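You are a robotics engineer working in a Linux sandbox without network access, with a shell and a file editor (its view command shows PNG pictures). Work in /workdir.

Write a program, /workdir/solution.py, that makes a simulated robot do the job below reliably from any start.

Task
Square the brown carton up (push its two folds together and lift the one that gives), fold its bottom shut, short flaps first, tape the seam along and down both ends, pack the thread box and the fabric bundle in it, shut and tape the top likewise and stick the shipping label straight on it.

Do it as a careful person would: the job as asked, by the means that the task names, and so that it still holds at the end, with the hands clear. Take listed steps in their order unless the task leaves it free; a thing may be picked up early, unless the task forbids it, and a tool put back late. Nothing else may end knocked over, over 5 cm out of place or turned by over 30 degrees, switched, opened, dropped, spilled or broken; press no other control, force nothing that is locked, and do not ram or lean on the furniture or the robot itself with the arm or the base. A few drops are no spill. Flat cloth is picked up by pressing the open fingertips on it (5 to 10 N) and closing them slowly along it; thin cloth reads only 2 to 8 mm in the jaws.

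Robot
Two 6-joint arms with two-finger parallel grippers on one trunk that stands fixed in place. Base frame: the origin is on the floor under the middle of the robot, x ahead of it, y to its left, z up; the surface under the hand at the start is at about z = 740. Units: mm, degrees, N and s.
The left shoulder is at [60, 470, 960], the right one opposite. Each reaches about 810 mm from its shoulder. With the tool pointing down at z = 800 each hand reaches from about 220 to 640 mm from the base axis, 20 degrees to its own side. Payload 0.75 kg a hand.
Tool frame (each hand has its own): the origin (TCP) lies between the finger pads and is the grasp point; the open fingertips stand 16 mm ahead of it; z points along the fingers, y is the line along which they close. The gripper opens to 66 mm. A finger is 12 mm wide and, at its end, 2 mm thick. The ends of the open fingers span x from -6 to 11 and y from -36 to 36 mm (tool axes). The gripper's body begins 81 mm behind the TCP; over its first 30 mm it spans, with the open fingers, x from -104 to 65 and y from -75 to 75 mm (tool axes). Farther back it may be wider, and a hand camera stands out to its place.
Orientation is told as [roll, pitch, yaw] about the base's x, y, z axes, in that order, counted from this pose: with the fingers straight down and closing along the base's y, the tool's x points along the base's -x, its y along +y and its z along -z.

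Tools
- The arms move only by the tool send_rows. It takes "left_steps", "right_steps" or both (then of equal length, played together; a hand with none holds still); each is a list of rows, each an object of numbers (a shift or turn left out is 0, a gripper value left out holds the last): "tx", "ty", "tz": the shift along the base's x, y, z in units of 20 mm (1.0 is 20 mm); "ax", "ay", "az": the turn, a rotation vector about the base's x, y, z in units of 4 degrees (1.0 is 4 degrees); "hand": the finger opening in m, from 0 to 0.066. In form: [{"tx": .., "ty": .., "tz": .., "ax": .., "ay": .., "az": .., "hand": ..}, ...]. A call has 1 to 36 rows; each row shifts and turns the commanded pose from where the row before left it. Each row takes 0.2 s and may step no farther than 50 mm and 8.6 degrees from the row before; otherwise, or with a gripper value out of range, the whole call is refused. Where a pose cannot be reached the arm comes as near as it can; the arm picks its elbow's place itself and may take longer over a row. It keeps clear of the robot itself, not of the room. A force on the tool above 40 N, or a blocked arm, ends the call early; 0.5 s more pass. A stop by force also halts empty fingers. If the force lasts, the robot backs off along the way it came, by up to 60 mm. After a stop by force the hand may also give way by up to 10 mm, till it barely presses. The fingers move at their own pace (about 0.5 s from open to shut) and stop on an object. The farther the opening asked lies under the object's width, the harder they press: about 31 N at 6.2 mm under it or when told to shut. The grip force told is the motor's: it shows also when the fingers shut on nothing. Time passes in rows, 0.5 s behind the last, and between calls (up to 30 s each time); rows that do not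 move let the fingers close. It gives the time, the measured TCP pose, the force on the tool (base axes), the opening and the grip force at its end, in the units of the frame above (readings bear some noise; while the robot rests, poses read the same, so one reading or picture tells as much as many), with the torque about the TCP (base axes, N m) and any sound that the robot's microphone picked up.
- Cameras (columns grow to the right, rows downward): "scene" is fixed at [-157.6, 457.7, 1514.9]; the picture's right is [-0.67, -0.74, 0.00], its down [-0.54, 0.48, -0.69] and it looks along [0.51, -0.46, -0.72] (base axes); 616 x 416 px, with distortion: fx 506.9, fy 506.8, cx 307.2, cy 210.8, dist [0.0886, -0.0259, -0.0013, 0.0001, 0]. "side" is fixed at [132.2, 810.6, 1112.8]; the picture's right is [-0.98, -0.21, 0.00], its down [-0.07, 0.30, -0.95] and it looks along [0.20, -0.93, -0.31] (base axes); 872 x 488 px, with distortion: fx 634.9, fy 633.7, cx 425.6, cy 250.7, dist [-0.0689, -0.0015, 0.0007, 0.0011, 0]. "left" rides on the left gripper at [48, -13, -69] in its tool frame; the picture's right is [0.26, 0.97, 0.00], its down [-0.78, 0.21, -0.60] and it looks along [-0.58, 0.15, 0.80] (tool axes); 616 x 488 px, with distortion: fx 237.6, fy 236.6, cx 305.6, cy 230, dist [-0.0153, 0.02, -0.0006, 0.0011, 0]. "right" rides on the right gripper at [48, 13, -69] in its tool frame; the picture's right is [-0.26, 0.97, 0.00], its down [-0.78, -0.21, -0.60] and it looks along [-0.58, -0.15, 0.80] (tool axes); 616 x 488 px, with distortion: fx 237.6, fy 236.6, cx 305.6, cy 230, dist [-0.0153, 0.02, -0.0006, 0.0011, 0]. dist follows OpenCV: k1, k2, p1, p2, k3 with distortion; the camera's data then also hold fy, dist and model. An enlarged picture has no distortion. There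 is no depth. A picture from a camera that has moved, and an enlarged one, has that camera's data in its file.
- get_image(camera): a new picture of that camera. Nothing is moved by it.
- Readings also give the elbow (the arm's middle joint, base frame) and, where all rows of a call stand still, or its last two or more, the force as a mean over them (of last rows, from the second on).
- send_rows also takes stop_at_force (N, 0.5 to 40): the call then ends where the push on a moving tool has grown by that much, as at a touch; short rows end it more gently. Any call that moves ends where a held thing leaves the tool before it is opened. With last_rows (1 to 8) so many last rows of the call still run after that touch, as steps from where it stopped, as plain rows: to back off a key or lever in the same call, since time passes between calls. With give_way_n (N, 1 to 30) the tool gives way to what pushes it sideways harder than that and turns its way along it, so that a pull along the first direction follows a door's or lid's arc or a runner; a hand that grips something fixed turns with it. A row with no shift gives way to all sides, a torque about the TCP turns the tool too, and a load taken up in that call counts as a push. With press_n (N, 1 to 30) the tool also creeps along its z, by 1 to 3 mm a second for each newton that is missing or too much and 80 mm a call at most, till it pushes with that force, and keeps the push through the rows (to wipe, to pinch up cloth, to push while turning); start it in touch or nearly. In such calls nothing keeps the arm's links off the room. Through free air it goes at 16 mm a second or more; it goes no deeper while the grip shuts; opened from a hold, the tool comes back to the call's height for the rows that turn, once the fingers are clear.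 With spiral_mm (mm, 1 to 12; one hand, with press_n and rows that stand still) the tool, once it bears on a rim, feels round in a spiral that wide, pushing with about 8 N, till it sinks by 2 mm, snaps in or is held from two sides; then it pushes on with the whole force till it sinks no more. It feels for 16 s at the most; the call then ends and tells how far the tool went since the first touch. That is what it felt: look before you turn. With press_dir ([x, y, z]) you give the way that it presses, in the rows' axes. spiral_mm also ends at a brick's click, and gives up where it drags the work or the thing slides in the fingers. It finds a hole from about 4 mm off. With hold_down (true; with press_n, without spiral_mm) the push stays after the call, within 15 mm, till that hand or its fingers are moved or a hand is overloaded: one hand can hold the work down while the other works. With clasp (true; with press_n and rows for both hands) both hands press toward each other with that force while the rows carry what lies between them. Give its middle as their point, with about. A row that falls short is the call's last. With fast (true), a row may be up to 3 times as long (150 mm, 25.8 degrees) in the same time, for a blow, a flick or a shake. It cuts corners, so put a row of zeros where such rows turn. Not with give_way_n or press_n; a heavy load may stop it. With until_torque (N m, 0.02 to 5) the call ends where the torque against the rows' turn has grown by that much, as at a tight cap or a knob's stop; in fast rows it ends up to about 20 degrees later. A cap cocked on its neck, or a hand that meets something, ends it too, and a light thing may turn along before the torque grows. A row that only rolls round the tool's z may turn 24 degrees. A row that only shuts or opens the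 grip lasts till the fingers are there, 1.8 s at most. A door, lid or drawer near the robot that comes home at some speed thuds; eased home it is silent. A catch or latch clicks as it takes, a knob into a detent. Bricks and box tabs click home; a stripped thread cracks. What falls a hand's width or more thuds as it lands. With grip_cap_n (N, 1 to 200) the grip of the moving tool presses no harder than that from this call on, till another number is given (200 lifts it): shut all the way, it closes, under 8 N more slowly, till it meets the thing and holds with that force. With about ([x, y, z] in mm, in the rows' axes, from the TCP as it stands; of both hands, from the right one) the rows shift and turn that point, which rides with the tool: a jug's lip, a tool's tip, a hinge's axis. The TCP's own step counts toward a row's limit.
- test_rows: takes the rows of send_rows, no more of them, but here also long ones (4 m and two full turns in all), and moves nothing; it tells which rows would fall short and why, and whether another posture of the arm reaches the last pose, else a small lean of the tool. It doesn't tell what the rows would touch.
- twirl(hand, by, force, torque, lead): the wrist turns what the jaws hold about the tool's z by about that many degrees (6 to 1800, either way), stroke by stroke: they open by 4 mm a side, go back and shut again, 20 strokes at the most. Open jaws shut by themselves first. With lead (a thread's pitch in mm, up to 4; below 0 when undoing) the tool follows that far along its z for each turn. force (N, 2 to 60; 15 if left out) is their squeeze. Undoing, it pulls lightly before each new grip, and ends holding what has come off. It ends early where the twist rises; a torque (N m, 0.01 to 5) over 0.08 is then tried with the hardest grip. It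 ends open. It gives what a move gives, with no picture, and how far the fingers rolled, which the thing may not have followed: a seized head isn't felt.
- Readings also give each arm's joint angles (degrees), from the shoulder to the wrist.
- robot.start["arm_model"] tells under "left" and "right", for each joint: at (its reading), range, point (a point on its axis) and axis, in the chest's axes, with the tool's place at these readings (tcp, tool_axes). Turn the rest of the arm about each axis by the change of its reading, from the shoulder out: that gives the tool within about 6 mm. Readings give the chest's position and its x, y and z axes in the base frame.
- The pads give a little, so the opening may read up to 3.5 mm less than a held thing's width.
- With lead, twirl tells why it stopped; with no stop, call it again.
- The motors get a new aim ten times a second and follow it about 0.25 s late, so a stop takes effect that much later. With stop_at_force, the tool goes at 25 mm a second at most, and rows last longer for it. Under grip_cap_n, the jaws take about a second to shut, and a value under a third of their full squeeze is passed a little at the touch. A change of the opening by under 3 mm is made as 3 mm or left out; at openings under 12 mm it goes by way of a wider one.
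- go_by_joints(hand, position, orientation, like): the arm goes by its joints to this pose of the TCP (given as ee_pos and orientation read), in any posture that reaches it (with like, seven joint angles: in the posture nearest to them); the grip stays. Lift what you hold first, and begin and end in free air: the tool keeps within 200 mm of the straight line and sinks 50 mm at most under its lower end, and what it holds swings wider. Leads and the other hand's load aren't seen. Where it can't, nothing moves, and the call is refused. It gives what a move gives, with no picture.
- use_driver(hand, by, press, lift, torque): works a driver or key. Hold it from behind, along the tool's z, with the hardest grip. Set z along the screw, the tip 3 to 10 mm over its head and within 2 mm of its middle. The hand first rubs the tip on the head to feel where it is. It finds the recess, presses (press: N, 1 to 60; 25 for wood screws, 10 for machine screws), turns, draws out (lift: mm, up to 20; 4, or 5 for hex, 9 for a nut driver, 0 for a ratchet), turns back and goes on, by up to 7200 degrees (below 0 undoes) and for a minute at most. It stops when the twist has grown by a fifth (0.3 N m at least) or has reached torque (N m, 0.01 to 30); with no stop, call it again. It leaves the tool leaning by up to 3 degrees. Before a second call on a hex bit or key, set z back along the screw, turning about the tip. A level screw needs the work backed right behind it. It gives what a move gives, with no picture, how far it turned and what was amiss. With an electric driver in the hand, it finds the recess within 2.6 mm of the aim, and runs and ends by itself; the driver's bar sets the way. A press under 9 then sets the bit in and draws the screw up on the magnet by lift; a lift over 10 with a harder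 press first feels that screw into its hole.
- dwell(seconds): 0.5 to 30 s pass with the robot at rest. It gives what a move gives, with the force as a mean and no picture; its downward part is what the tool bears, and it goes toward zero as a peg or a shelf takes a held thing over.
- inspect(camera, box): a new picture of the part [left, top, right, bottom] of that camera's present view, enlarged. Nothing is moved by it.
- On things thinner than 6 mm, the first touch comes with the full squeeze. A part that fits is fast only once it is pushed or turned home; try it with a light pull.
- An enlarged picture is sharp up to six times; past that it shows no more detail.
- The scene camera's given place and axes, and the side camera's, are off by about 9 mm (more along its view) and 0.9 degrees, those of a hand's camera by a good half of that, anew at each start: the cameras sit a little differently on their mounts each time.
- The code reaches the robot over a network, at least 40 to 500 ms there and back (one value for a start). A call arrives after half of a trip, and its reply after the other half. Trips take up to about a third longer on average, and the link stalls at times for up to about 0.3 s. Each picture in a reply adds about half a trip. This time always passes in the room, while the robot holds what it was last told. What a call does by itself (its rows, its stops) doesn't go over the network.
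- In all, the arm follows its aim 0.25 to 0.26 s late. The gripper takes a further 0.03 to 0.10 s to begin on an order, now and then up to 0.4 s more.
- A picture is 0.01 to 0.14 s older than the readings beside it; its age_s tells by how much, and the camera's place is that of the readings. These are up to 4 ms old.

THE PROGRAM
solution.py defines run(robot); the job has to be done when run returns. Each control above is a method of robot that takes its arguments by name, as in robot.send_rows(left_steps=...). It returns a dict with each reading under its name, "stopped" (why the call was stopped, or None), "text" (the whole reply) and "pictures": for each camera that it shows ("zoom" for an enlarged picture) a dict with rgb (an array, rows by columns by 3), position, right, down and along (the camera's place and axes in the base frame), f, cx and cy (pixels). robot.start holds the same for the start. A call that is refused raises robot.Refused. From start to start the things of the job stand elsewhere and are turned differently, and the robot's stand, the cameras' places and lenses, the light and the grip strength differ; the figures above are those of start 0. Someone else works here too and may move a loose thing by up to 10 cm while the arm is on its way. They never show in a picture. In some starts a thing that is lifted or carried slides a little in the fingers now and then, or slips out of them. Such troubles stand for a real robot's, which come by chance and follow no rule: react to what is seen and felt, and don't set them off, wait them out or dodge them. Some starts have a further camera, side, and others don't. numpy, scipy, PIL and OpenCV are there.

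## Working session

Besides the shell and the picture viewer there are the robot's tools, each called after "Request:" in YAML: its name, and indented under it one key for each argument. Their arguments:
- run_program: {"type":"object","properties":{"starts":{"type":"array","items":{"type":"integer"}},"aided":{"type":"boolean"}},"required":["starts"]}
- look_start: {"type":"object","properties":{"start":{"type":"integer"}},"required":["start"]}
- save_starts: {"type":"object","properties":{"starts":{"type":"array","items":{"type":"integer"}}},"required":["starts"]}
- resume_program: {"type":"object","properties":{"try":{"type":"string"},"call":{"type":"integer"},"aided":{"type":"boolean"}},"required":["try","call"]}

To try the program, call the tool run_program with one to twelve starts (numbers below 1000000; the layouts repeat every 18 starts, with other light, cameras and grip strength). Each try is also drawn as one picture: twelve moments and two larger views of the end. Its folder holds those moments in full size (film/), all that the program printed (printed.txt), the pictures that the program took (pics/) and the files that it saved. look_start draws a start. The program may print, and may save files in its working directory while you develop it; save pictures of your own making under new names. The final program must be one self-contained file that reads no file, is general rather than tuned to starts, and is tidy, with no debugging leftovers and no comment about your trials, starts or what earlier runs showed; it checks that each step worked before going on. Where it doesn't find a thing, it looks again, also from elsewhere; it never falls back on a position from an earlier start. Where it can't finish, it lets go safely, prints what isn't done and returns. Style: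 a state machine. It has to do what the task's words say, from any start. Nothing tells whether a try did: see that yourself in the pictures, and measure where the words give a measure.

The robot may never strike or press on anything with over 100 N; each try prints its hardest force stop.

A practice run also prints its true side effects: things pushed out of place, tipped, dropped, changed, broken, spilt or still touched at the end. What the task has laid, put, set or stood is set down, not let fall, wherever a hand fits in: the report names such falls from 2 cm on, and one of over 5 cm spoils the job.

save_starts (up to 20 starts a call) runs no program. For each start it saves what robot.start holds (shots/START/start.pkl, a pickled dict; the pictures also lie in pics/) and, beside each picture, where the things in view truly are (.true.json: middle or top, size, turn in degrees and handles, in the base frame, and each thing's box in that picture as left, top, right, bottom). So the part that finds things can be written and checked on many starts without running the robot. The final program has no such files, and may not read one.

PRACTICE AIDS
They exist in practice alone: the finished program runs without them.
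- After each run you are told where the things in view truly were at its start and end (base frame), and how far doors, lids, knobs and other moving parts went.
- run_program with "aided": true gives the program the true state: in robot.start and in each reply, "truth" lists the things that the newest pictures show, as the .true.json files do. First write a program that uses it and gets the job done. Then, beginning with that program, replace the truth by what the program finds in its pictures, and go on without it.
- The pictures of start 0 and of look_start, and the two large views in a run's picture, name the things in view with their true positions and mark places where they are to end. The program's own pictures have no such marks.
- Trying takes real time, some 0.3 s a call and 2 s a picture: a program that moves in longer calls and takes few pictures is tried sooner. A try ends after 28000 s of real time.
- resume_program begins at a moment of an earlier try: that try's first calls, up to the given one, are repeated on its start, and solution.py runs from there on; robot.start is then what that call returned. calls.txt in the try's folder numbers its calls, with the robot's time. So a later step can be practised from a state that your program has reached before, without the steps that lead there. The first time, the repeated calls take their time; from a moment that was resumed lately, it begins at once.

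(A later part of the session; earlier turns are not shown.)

```bash
cd /workdir && cat src/i_pack.py src/j_label.py dev/te.py dev/ex.py dev/last.sh; cat solution.py
```

```text
# ---------------------------------------------------------------- turning over and packing

def carry(job, holds, way, what):
    """Both hands take what they hold through the poses of its way."""
    job.must(job.arms.move({h: [pose @ holds[h] for pose in way] for h in HANDS}, step=14, spin=4), what)


def tipping(start, goal, reach, stand):
    """The way of a carton's middle while it is tipped by 90 degrees, near side up, just over the table.

    It reaches so far ahead of its middle, and stands so far under it.
    """
    way = []
    for angle in np.arange(0, 91, 7.5):
        pose = start.toward(goal, angle / 90) @ Pose(R=ry(angle))
        pose.p[2] = TABLE + reach * sin(angle) + stand * cos(angle) + 15
        way.append(pose)
    return way + [way[-1].shifted(-17 * EZ)]


def side_flap_holds(span, height, pitch, splay):
    """Both hands' holds, from the lying carton's middle, on the two upright flaps at its near end."""
    return {h: Pose((-106, SIDE[h] * (span + CARD / 2), height), axes((cos(pitch), 0, -sin(pitch)), x=-EZ))
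            .turned(-SIDE[h] * splay * EZ, vec(-HEIGHT / 2, SIDE[h] * span, 0)) for h in HANDS}


def stand_up(job, lying, holds, reach, stand, goal):
    """Stands the lying carton up on its far end."""
    arms = job.arms
    astride = {h: (lying @ holds[h]).shifted(lying.R @ (0, -SIDE[h] * 12, 0)) for h in HANDS}
    arms.travel({h: p.shifted(-55 * p.R[:, 2]) for h, p in astride.items()}, grips=dict.fromkeys(HANDS, WIDE))
    job.note("before")
    job.must(arms.move({h: [astride[h], lying @ holds[h]] for h in HANDS}, step=10), "met something at the flaps")
    arms.grip(dict.fromkeys(HANDS, 0), rows=5)
    job.note("pinched")
    job.must(min(arms.opening.values()) > 1, "missed a flap")
    carry(job, holds, tipping(lying, goal, reach, stand), "could not stand the carton up")
    job.note("stood")
    arms.grip(dict.fromkeys(HANDS, 50))
    arms.shift({h: 50 * EZ + goal.R @ (-15, 10 * SIDE[h], 0) for h in HANDS})


def turn_over(job):
    """Clasps the carton between the open hands and lays it on its far end."""
    arms = job.arms
    box, _ = job.eyes.carton()
    middle = box.shifted(-HEIGHT / 2 * EZ)

    def clasp(hand, gap=0.0):
        side, slant = SIDE[hand], {"left": 28, "right": 10}[hand]
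        return tool((-42, side * (HALF[1] + CARD + gap), 4),
                    axes((sin(slant), -side * cos(slant), 0), x=-vec(cos(slant), side * sin(slant), 0)))

    def squeezed(hand, pose):
        return (pose @ clasp(hand)).pushing(-9 * SIDE[hand] * pose.R[:, 1])

    arms.travel({h: middle @ clasp(h, 35) for h in HANDS}, grips=dict.fromkeys(HANDS, 56))
    job.note("beside")
    job.must(arms.move({h: [middle @ clasp(h), squeezed(h, middle)] for h in HANDS}, step=8), "could not clasp the carton")
    job.note("clasped")
    way = tipping(middle, flat_pose(450, -30, -3), HEIGHT / 2 + CARD, HALF[0] + CARD)
    for pose, angle in zip(way, np.arange(0, 91, 7.5)):
        pose.p[2] = TABLE + (HALF[0] + CARD) * sin(angle) + (HEIGHT / 2 + FLAP * (angle < 90)) * cos(angle) + 18
    way[-1] = way[-2].shifted(-20 * EZ)
    job.must(arms.move({h: [squeezed(h, pose) for pose in way] for h in HANDS}, step=12, spin=4), "could not tip the carton")
    job.note("tipped")
    arms.move({h: [way[-1] @ clasp(h), way[-1] @ clasp(h, 35)] for h in HANDS}, step=10)
    return stand_on_bottom


def stand_on_bottom(job):
    lying = job.eyes.lying_box()
    stand_up(job, lying, side_flap_holds(HALF[1], 12, 22, 16), HEIGHT / 2 + CARD, HALF[0] + CARD, flat_pose(415, -30, -8))
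    job.end = "top"
    return place_carton


GOODS = {"thread box": ("left", vec(125, 52, 44)), "fabric bundle": ("right", vec(130, 54, 38))}


def pack(job):
    """Lays the next of the goods into the carton, lengthwise against the wall across from the hand."""
    arms = job.arms
    name = next((n for n in GOODS if n not in job.packed), None)
    if name is None:
        return fold_short_flaps
    hand, size = GOODS[name]
    side = SIDE[hand]
    box, _ = job.eyes.carton()
    hold = tool((0, 0, size[2] - 21), leaning(-EX, 12, -EX))
    thing = job.eyes.goods(name)
    if thing.R[:, 0] @ (thing.p - shoulder(hand)) < 0:
        thing = thing @ Pose(R=rz(180))
    arms.travel({hand: (thing @ hold).shifted(70 * EZ)}, grips={hand: WIDE})
    job.note("pregrasp")
    job.must(arms.move({hand: thing @ hold}, step=8), "met something at the " + name)
    arms.grip({hand: 0}, rows=5)
    job.note("gripped")
    job.must(arms.opening[hand] > 35, "missed the " + name)
    arms.carry(hand, 1.0)

    def inside(across, height, tilt):
        """The thing's underside so far across, and its lower edge so high over the floor."""
        lift = CARD - HEIGHT + height + size[1] / 2 * sin(tilt)
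        return box @ Pose((-3, -side * across, lift), rx(-side * tilt)) @ hold

    arms.travel({hand: inside(0, 195, 10)}, margin=55)
    job.note("carried")
    job.must(arms.move({hand: [inside(5, 95, 12), inside(42, 55, 20)]}, step=12), "could not get into the carton")
    job.must(arms.move({hand: inside(44, 8, 20)}, step=8), "could not lay the " + name + " down")
    job.note("in")
    arms.carry(hand, 0)
    arms.grip({hand: size[1] + 10})
    job.note("let go")
    arms.move({hand: [inside(32, 50, 20), inside(5, 110, 12), inside(0, 170, 10)]}, step=12)
    job.packed.append(name)
    return pack
# ---------------------------------------------------------------- the label

LABEL = vec(114, 76)  # its frame has its origin in its middle and x from the end that stands out of the feeder
PINCH = 14.0          # so much of it is between the fingers


def label_hold(slant, camera):
    """The left tool in the label's frame: the fingers over and under its free end."""
    ahead = rz(slant) @ (cos(25), 0, -sin(25))
    return tool((PINCH - LABEL[0] / 2, 0, 0), axes(ahead, x=camera * rz(slant) @ EY))


def label_place(box):
    return box @ Pose((0, 30, CARD))


def take_label(job):
    """Pinches the end of the label that stands out and draws it off the feeder."""
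    arms = job.arms
    box, _ = job.eyes.carton()
    label = job.eyes.label()

    def merit(hold):
        poses = [label @ hold, (label @ hold).shifted(label.R @ (-110, 0, 30)), label_place(box) @ hold]
        return min(25, *(ease("left", p) for p in poses)) - abs(heading(hold.R[:, 2])) / 3

    hold = max((label_hold(s, c) for s in range(-30, 31, 10) for c in (1, -1)), key=merit)
    print("hold", I(heading(hold.R[:, 2])), I(hold.R[1, 0]), merit(hold))
    grip = label @ hold
    arms.travel({"left": grip.shifted(label.R @ (-50, 0, 8))}, grips={"left": 36})
    job.note("pregrasp")
    job.must(arms.move({"left": grip}, step=6), "met something at the label")
    arms.grip({"left": 0})
    job.note("pinched")
    arms.shift({"left": label.R @ (-50, 0, 6)}, step=6)
    job.note("half")
    arms.shift({"left": label.R @ (-50, 0, 25)}, step=8)
    job.note("drawn")
    arms.shift({"left": 70 * EZ})
    job.note("up")
    job.label_hold = hold
    return stick_label


def stick_label(job):
    """Lays the label down from its far end, holds it there while the left fingers leave it, and wipes it on."""
    arms = job.arms
    box, _ = job.eyes.carton(["right"])
    place, hold = label_place(box), job.label_hold
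    free = LABEL[0] - PINCH

    def lowered(angle):
        """The label, stuck at its far end, rising to the fingers at this angle."""
        return (place @ hold).shifted(place.R @ (free * (1 - cos(angle)), 0, free * sin(angle) + 2))

    def finger(x, y=0.0, height=0.0, push=0.0):
        return (place @ tool((x, y, height), leaning(-EY, 28, -EY))).pushing(-push * EZ)

    arms.move({"left": Pose(np.r_[arms.aim["left"].p[:2], lowered(42).p[2] + 45], arms.aim["left"].R)})
    arms.move({"left": lowered(42).shifted(30 * EZ)})
    arms.settle(["left"])
    job.note("label over")
    job.must(arms.move({"left": [lowered(a) for a in (42, 34, 26, 18, 11, 5)]}, step=7), "could not lay the label down")
    job.note("label laid")
    arms.travel({"right": finger(45, 0, 30)}, grips={"right": 0})
    job.must(arms.move({"right": [finger(45), finger(45, push=7), finger(0, push=7)]}, step=8), "could not press the label")
    job.note("pressed")
    arms.move({"left": lowered(5).shifted(7 * EZ)}, rows=4, grips={"left": 14})
    job.note("opened")
    arms.shift({"left": place.R @ (-35, 0, 3)}, step=5)
    job.note("out")
    arms.shift({"left": place.R @ (-40, 70, 70)})
    strokes = [finger(-52, push=7), finger(-52, 0, 14)]
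    for x, y in ((-52, 26), (-52, -26), (52, -26), (52, 26)):
        strokes += [finger(0, y / 3, 14), finger(0, y / 3, push=7), finger(x / 4, y, push=7), finger(x, y, push=7), finger(x, y, 14)]
    job.must(arms.move({"right": strokes}, step=14), "could not wipe the label on")
    job.note("wiped")
    arms.shift({"right": (0, -80, 70)})
    job.eyes.carton()
    return None
"""truth-based eyes + dev runner"""
class TruthEyes:
    def __init__(s,robot,arms): s.robot,s.arms=robot,arms; s.cams=('scene','side') if 'side' in robot.start.get('pictures',{'side':0}) or robot.start['t']>1 else ('scene',); s.last={}
    def T(s,cams=None):
        T={}
        for c in cams or s.cams:
            try:
                for t in s.robot.get_image(camera=c).get('truth',[]): T[t['name']]=t
            except s.robot.Refused: s.cams=('scene',)
        s.last=T; return T
    def snap(s,tag,hands=HANDS):
        T={}; P={}
        for h in hands:
            o=s.robot.get_image(camera=h); P[h]=o['pictures'][h]
            for t in o.get('truth',[]): T[t['name']]=t
        if len(T)<30:
            for t in s.robot.get_image(camera='scene').get('truth',[]): T.setdefault(t['name'],t)
        with open('looks.pkl','ab') as f: pickle.dump(dict(tag=tag,state=s.state,end=s.job.end,n=s.robot._n,pics=P,at={h:(p.p,p.R) for h,p in s.arms.at.items()},opening=dict(s.arms.opening),truth=T),f)
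        s.last=T; return T
    def park(s,c,hands=HANDS,dist=400):
        s.arms.travel({h:vantage(c,130*SIDE[h],50,dist) for h in hands},grips=dict.fromkeys(hands,WIDE))
    def lying_box(s):
        B=tube(s.T()); z=B.R[:,2]*np.sign(B.R[0,2])
        s.arms.obstacle=(flat_pose(*B.p[:2],heading(z)),vec(127,80,217)); s.park(B.p+(-25,0,0)); s.snap('lying_box'); print('   T lying',I(B.p),I(100*B.R[:,2]))
        return flat_pose(*B.p[:2],heading(z),B.p[2])
    def survey(s,h):
        c={'left':vec(480,280,760),'right':vec(490,-410,760)}[h]
        s.arms.travel({h:vantage(c,{'left':160,'right':-175}[h],62,400)},grips={h:WIDE}); return s.snap('survey',[h])
    def label(s):
        if s.state in('place_flat',) and hasattr(s,'_label'): t=s._label
        else:
            t=s._label=s.survey('left').get('shipping label') or s.thing('shipping label')
            if s.state=='place_flat': s.survey('right')
        return flat_pose(*t['centre'][:2],t['yaw']+90,t['centre'][2])
    def goods(s,name):
        t=s.survey(GOODS[name][0]).get(name) or s.thing(name); print('   T',name,t['centre'],t['yaw']); return flat_pose(*t['centre'][:2],t['yaw'])
    def parse(s,T,tag):
        B=tube(T); end='top' if B.R[2,2]>0 else 'bottom'
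        yaw=wrap(B.yaw+45,180)-45
        H=Pose(B.p+(0,0,50.5),rz(yaw)); ang={}
        for n,t in T.items():
            if n.endswith(end+' flap'):
                q=H.inv()(t['pivot']); ang[('left' if q[1]>0 else 'right') if abs(q[1])>40 else ('far' if q[0]>0 else 'near')]=t['now']
        if tag is not None: print('   T',tag,I(H.p),'yaw',I(yaw),'tilt',I(np.degrees(np.arccos(abs(B.R[2,2])))),' '.join(f'{k}={v:.0f}' for k,v in sorted(ang.items())),'wall',I(wall(T)))
        for k in FLAPS: ang.setdefault(k,90. if ang and min(ang.values())>85 else 0.)
        return H,ang
    def carton(s,hands=HANDS):
        T=s.T()
        try: H,ang=s.parse(T,None)
        except Exception: H,ang=s.box
        op=min(ang.values())<80; out=max(0,-min(ang['left'],ang['right']))
        s.arms.obstacle=(flat_pose(*H.p[:2],H.yaw),vec(110,80+76*sin(out),H.p[2]-TABLE+(76 if op else 4)))
        s.park(H.p-(0,0,20 if op else 45),hands); T.update(s.snap('carton',hands))
        try: s.box=s.parse(T,'carton')
        except Exception: print('   no carton truth')
        return s.box
    def tube(s,tag='tube'):
        def get(T):
            if 'brown carton' in T: t=T['brown carton']; return flat_pose(*t['centre'][:2],t['yaw']+90),wall(T)
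            a,b=[vec(*T['brown carton front %s flap'%e]['centre']) for e in('bottom','top')]; return flat_pose(*((a+b)/2)[:2],heading(b-a)),wall(T)
        T=s.T(); L,w=get(T)
        if tag=='tube':
            lo=-107-150*cos(min(w,90)); s.arms.obstacle=(L@Pose((0,(107+lo)/2,0)),vec(127,(107-lo)/2,7+150*sin(w))); s.park(L((0,-75*cos(w),70*sin(w))),dist=420); T.update(s.snap('tube')); L,w=get(T)
        print('   T',tag,I(L.p[:2]),'yaw',I(L.yaw),'wall',I(w)); return L,w
    def thing(s,name):
        for c in s.cams+('right','left'):
            T=s.T((c,))
            if name in T: return T[name]
        import json
        for f in glob.glob(f'/workdir/shots/{startno()%18}/pics/*.true.json'):
            for t in json.load(open(f))['things']:
                if t['name']==name: print('   (layout value for',name+')'); return t
    def gun_lying(s):
        t=s.survey('right').get('red tape gun') or s.thing('red tape gun'); print('   T gun',t['centre'],t['yaw']); return flat_pose(*t['centre'][:2],t['yaw'],769)
    def gun_hold(s):
        G,H=gunpose(s.arms,s.snap('gun_hold',['right'])); return gun_hold(heading((-H.R[2,2],H.R[0,2])),(H.p[0],-18,H.p[2]))
class DevJob:
    def __init__(s,robot,**kw):
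        s.robot=robot; s.arms=Arms(robot); s.eyes=TruthEyes(robot,s.arms); s.eyes.job=s; s.end='bottom'; s.look=(); s.packed=[]; s.gun_home=None; s.shots=(); s.snaps=(); s.__dict__.update(kw)
    def must(s,ok,what):
        if not ok: raise Trouble(what)
    def note(s,tag):
        show(s.arms,tag)
        if tag in s.snaps: s.eyes.snap(tag)
        if tag in s.look:
            try: s.eyes.tube('') if s.lying else s.eyes.parse(s.eyes.T(),'')
            except Exception as e: print('   no carton',e)
        if tag in s.shots: zoom(s.robot,'scene',(410,-40,880),400)
def go(robot,first,until,**kw):
    log(); robot=Rec(robot); job=DevJob(robot,**kw); st=globals()[first]; seen={}
    try:
        while st and st.__name__!=until:
            n=job.eyes.state=st.__name__; seen[n]=seen.get(n,0)+1; job.lying=n in('place_flat','snap_open','square_up','stand_tube')
            if seen[n]>4: break
            print('==',n,'#',robot._n,'t',I(job.arms.reply['t'])); st=st(job)
    except Trouble as t: show(job.arms,'TROUBLE '+str(t)); zoom(robot,'scene',(410,-40,880),450); job.eyes.snap('trouble')
    except Exception: import traceback; print(traceback.format_exc()[-600:])
    return job
"""experiment helpers on top of src/"""
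import sys,glob,os,pickle,time
sys.path.insert(0,'/workdir/dev')
for f in sorted(glob.glob('/workdir/src/*.py')): exec(compile(open(f).read(),f,'exec'))
import xl
from xl import Rec,log,zoom,brief
np.set_printoptions(precision=1,suppress=True,linewidth=170)
def I(v): return ' '.join(str(int(round(x))) for x in np.ravel(v))
def show(A,tag='',hands=HANDS):
    t=f"{tag}#{getattr(A.robot,'_n','')}"
    for h in hands: t+=f" | {h[0]} tip {I(A.tip(h))} lead {I(A.lead(h))} F {I(A.force[h])} g{A.opening[h]:.0f}"
    print(t)
def truth(A,tag='',cams=('side',),extra=()):
    T={}
    for c in cams:
        for t in A.robot.get_image(camera=c).get('truth',[]): T[t['name']]=t
    brief({'truth':list(T.values())},'   T '+tag)
    for n,t in T.items():
        if any(e in n for e in extra): print('     ',{k:v for k,v in t.items() if k not in('box','shut_open','moves')})
    return T
def startno(): return int(os.getcwd().split('start')[-1])
def wall(T):
    for n in('left wall','right wall'):
        if 'brown carton '+n in T: return T['brown carton '+n]['now']
    return 180-T['brown carton back wall']['now']
def lean(h,t,x): return axes((0,-SIDE[h]*sin(t),-cos(t)),x=x)
def tube(T):
    """carton pose from truth: x along long side (left wall +), y front->back, z to the top flaps; skew"""
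    g=lambda n: vec(*T['brown carton'+n]['centre']) if 'brown carton'+n in T else None
    f,b,l,r=g(''),g(' back wall'),g(' left wall'),g(' right wall')
    c=(f+b)/2 if f is not None and b is not None else (l+r)/2
    y=unit(b-f) if f is not None and b is not None else None
    x=unit(l-r) if l is not None and r is not None else unit(l-c) if l is not None else unit(c-r)
    z=unit(np.cross(x,y)); return Pose(c,axes(z,x=x))
def tb(A,tag,cams=('scene','side')):
    T={}
    for c in cams:
        for t in A.robot.get_image(camera=c).get('truth',[]): T[t['name']]=t
    s=' '.join(''.join(w[0] for w in n.replace('back','k').split()[2:])+f"={t['now']:.0f}" for n,t in sorted(T.items()) if n.startswith('brown carton') and 'now' in t and (abs(t['now'])>1.5))
    try: B=tube(T); print('   T',tag,'c',I(B.p),'x',I(100*B.R[:,0]),'z',I(100*B.R[:,2]),s); T['B']=B
    except Exception as e: print('   T',tag,s,'nopose')
    return T
def gunpose(A,T,tag=''):
    """gun pose from truth (centre, handle point) and the closing axis; returns it and the tool's pose in it"""
    t=T.get('red tape gun')
    if t is None: print('     no gun'); return None,None
    c=vec(*t['centre']); d=c-vec(*t['handles'][0]); y=-A.at['right'].R[:,1]
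    z=unit(np.cross(d,y)); R=axes(z,x=d)@rz(-heading((88,17))); G=Pose(c,R); H=G.inv()@A.at['right']
    print('     gun',tag,'roller',I(G(ROLLER)),'x',I(100*R[:,0]),'z',I(100*R[:,2]),'tilt',t['tilt'],'tcp in gun',I(H.p),'alpha',I(heading((-H.R[2,2],H.R[0,2]))),'twist',I(np.degrees(np.arcsin(H.R[0,1]))))
    return G,H
_play=Arms.play; _init=Arms.__init__
def _rec_play(s,*a,**k):
    r=_play(s,*a,**k); tp=lambda p:(p.p,p.R,p.push)
    with open('/workdir/dev/aims2.pkl','ab') as f: f.write(pickle.dumps((s.reply['t'],{h:s.at[h].p for h in HANDS},{h:(tp(s.aim[h]),tp(d.told),tp(d.bias),tp(d.give),d.q,d.trend,d.weight,d.weight_at) for h,d in s.drives.items()})))
    return r
def _rec_init(s,robot):
    _init(s,robot); t=robot.start['t']; best=None
    if t>1 and os.path.exists('/workdir/dev/aims2.pkl'):
        f=open('/workdir/dev/aims2.pkl','rb')
        while True:
            try: e=pickle.load(f)
            except Exception: break
            d=max(np.linalg.norm(e[1][h]-s.at[h].p) for h in HANDS); sc=abs(e[0]-t)+d
            if abs(e[0]-t)<12 and d<6 and (best is None or sc<=best[0]): best=(sc,e)
        if best:
            for h,d in s.drives.items():
                v=best[1][2][h]; s.aim[h],d.told,d.bias,d.give=[Pose(*x) for x in v[:4]]; d.q,d.trend=v[4:6]
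                if len(v)>6: d.weight,d.weight_at=v[6:8]
        print('aim restored',best and round(best[0],1))
Arms.play=_rec_play; Arms.__init__=_rec_init
exec(compile(open('/workdir/dev/te.py').read(),'te.py','exec'))
#!/bin/bash
# last.sh [cols width pattern:count ...] prints the newest log and builds /tmp/a.png
d=$(ls -d /workdir/runs/* | tail -1); echo $d; cat $d/log.txt
if [ -n "$1" ]; then c=$1; w=$2; shift 2; f=""; for p in "$@"; do f="$f $(ls $d/pics/*${p%%:*}.png 2>/dev/null | tail -${p##*:})"; done; rm -f /tmp/a.png; python3 /workdir/dev/mont.py $c $w $f 2>/dev/null; fi
exec(open('/workdir/dev/ex.py').read())
def run(robot):
    log(); robot=Rec(robot); job=DevJob(robot); A=job.arms; E=job.eyes
    def W():
        T=E.T(('right',)); 
        try: return wall(T),T
        except Exception: T=E.T(('scene','left')); return wall(T),T
    L=flat_pose(432,21,1); y=L.R[:,1]
    l=L@tool((0,LEFT_FOLD+8,0),leaning(EY,20,-EY),(6,0,TIP)).shifted(12*sin(20)*EZ)
    r=L@tool((0,RIGHT_FOLD,0),leaning(-EY,18,-EY),(-6,0,TIP)).shifted(12*sin(18)*EZ)
    A.obstacle=(L,vec(127,260,12))
    A.travel({'left':l.shifted(25*EZ),'right':r.shifted(-12*y+25*EZ)},grips={'left':56,'right':56})
    A.move({'left':l.shifted(-3*EZ).pushing(-2*EZ),'right':r.shifted(-12*y-3*EZ).pushing(-2*EZ)},step=8); show(A,'down')
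    l=l.shifted((-3-min(0,A.lead('left')[2]))*EZ); r=r.shifted((-3-A.lead('right')[2])*EZ); z0=A.tip('right')[2]
    for hover in(5,7,3,9,5,7,3,1):
        A.move({'left':l.pushing(-6*EZ),'right':r.shifted(-8*y+(hover+6)*EZ)},step=8); A.move({'right':r.shifted(-6*y+hover*EZ)},step=4); z1=A.tip('right')[2]
        A.trim('right',EZ,1.0); z2=A.tip('right')[2]
        p=r.shifted(10*y+hover*EZ)
        A.move({'left':l.pushing(-3*y-6*EZ),'right':[p,p.pushing(5*y)]} if 0 else {'right':[p,p.pushing(5*y)]},step=5); z3=A.tip('right')[2]
        out=f'hover {hover}: {z1-z0:.1f} {z2-z0:.1f} {z3-z0:.1f} leady {A.lead("right")@y:.0f} |'
        p=p.shifted(-max(0,A.lead('right')@y)*y)
        for f in(9,13,17,22):
            ok=A.move({'left':l.pushing(-0.6*f*y-6*EZ),'right':p.shifted(11*EZ).pushing(f*y)},rows=3)
            w,T=W(); out+=f' {f}:{w:.1f}(F{I(A.force["right"][1])},z{I(A.tip("right")[2])},lF{I(np.linalg.norm(A.force["left"]))})'
            if w>3.5 or not ok: break
        print(out)
        A.move({'left':l.pushing(-6*EZ),'right':p.shifted(3*EZ)},rows=3); A.move({'right':p.shifted(-16*y+3*EZ)})
```

```bash
cd /workdir && cat runs/075*/log.txt; cat runs/071*/log.txt; cat runs/072_start68/log.txt; ls runs | tail -12
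```

```text
aim restored 0.8
down#2 | l tip 429 144 740 lead 1 -2 -1 F -6 2 8 g56 | r tip 434 -255 743 lead 3 1 -4 F -5 -4 12 g55
hover 5: 8.6 5.0 4.8 leady -5 | 9:2.0(F0,z760,lF19) 13:2.0(F2,z764,lF8) 17:2.0(F3,z766,lF5) 22:2.0(F0,z767,lF6)
hover 7: 6.6 6.6 8.9 leady -8 | 9:2.0(F0,z763,lF10) 13:2.0(F-1,z766,lF11) 17:2.0(F-2,z767,lF14) 22:2.0(F0,z769,lF6)
hover 3: 2.9 2.9 2.9 leady 1 | 9:2.0(F-9,z757,lF10) 13:6.6(F-13,z757,lF11)
hover 9: 7.5 7.5 12.9 leady -8 | 9:2.0(F0,z769,lF9) 13:2.0(F2,z771,lF9) 17:2.0(F-2,z773,lF11) 22:2.0(F0,z774,lF7)
hover 5: 7.5 4.7 4.9 leady 1 | 9:2.0(F-1,z762,lF9) 13:2.0(F1,z764,lF9) 17:2.0(F-1,z765,lF10) 22:2.0(F-1,z767,lF5)
hover 7: 7.0 7.0 8.4 leady -7 | 9:2.0(F3,z765,lF10) 13:2.0(F2,z768,lF12) 17:2.0(F2,z770,lF14) 22:2.0(F0,z771,lF8)
hover 3: 3.0 3.0 3.7 leady -1 | 9:2.0(F-8,z758,lF9) 13:2.2(F-11,z758,lF16) 17:6.6(F-15,z759,lF17)
hover 1: 1.2 1.2 1.8 leady -2 | 9:2.0(F-8,z756,lF10) 13:3.4(F-11,z756,lF10) 17:6.4(F-18,z757,lF16)
aim restored 0.2
== square_up # 0 t 51
   T tube 426 13 742 yaw 3 tilt 0 wall 25
under#7 | l tip 420 141 740 lead -1 -1 -2 F 1 0 4 g56 | r tip 440 -208 804 lead 0 -1 -1 F 2 1 4 g66
w#8 | l tip 422 115 740 lead -1 -1 -2 F -10 11 5 g56 | r tip 439 -189 829 lead -1 -1 0 F 4 -1 -7 g66
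   T  428 -1 742 yaw 3 tilt 0 wall 38
w#11 | l tip 423 92 741 lead -1 1 -3 F -10 13 5 g56 | r tip 437 -188 854 lead 1 -2 1 F 1 -2 -7 g66
   T  429 -24 742 yaw 3 tilt 0 wall 51
w#14 | l tip 423 63 740 lead 0 2 -2 F -10 13 4 g56 | r tip 437 -187 874 lead 2 -4 1 F 2 -2 -7 g66
   T  429 -54 742 yaw 3 tilt 0 wall 65
w#17 | l tip 425 31 740 lead 0 3 -2 F 3 0 5 g56 | r tip 436 -187 887 lead 2 -5 0 F 1 -2 -5 g66
   T  427 -86 743 yaw 5 tilt 1 wall 79
w#20 | l tip 423 27 740 lead 2 5 -4 F 10 -8 -9 g56 | r tip 436 -164 887 lead 2 -2 -2 F -8 -9 16 g66
   T  427 -86 742 yaw 5 tilt 0 wall 90
86#22 | l tip 423 27 740 lead 2 5 -4 F 10 -8 -9 g56 | r tip 436 -164 887 lead 2 -2 -2 F -8 -9 16 g66
left gone#25 | l tip 421 103 889 lead 0 0 -1 F -1 0 -7 g56 | r tip 436 -162 887 lead 2 -3 -2 F -6 -7 15 g66
   T  427 -86 742 yaw 5 tilt 0 wall 91
135#29 | l tip 423 102 892 lead -1 0 -4 F 1 -2 -5 g56 | r tip 431 -70 843 lead 2 -3 -2 F -8 -10 14 g66
   T  432 -75 742 yaw 5 tilt 0 wall 135
== square_up # 33 t 99
   T tube 430 -78 742 yaw 5 tilt 0 wall 90
== stand_tube # 37 t 106
   T tube 430 -78 742 yaw 5 tilt 0 wall 90
before#42 | l tip 286 34 878 lead 0 0 -1 F 0 -2 4 g66 | r tip 307 -213 876 lead 0 1 1 F 2 2 6 g66
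pinched#44 | l tip 331 32 852 lead 0 2 -3 F 1 -10 0 g2 | r tip 351 -206 850 lead 0 0 0 F 2 7 -1 g2
stood#45 | l tip 420 128 956 lead -4 -7 -3 F 5 4 9 g4 | r tip 424 -125 972 lead -7 5 -19 F 11 1 23 g2
== place_flat # 0 t 0
   T tube 379 52 yaw 15 wall 2
pressed#16 | l tip 367 92 748 lead 1 -1 1 F -2 1 7 g0 | r tip 430 -131 750 lead -2 0 -1 F -2 -2 12 g0
dragged#17 | l tip 427 59 747 lead 3 -1 1 F -11 9 8 g0 | r tip 435 -173 750 lead -5 1 -1 F 12 4 0 g0
== place_flat # 18 t 24
   T tube 430 16 yaw 1 wall 2
== snap_open # 25 t 29
   T tube 430 16 yaw 1 wall 2
down#34 | l tip 427 145 739 lead 1 -2 -1 F -4 5 8 g56 | r tip 436 -258 741 lead -1 -3 -2 F 4 4 10 g55
in#35 | l tip 430 131 739 lead -2 -3 -1 F 8 6 -5 g56 | r tip 435 -254 739 lead -1 7 1 F -4 -17 15 g56
snap#36 | l tip 429 134 740 lead 0 -3 -1 F 11 1 -5 g56 | r tip 435 -236 805 lead 0 -4 -2 F -1 -12 -4 g55
70#38 | l tip 426 135 739 lead 2 -3 -1 F 2 6 8 g56 | r tip 430 -150 879 lead 3 -5 -2 F -10 -12 0 g56
== square_up # 40 t 59
   T tube 427 15 yaw 1 wall 23
under#50 | l tip 425 141 740 lead 0 0 -1 F -3 2 9 g56 | r tip 434 -210 798 lead -1 0 0 F 2 1 4 g66
86#51 | l tip 429 34 739 lead -2 -2 -3 F 7 2 -4 g56 | r tip 442 -179 892 lead -10 13 -7 F -12 -26 20 g66
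  !! 52 ['stopped in row 5 (left hand): the force on the tool passed its limit at 40 N (the readings']
left gone#52 | l tip 416 74 743 lead 0 0 0 F -3 6 2 g56 | r tip 432 -167 873 lead 0 0 0 F 0 -2 -1 g66
  !! 53 ['stopped in row 24 (right hand): the force on the tool passed its limit at 40 N (the readin']
TROUBLE the walls do not bend#53 | l tip 441 96 742 lead 0 0 0 F 4 1 -2 g56 | r tip 439 -90 874 lead 0 0 0 F 8 5 4 g66
070_start15
070_start2
071_start15
072_start100
072_start11
072_start20
072_start43
072_start68
072_start81
073_start43
074_start43
075_start43
```

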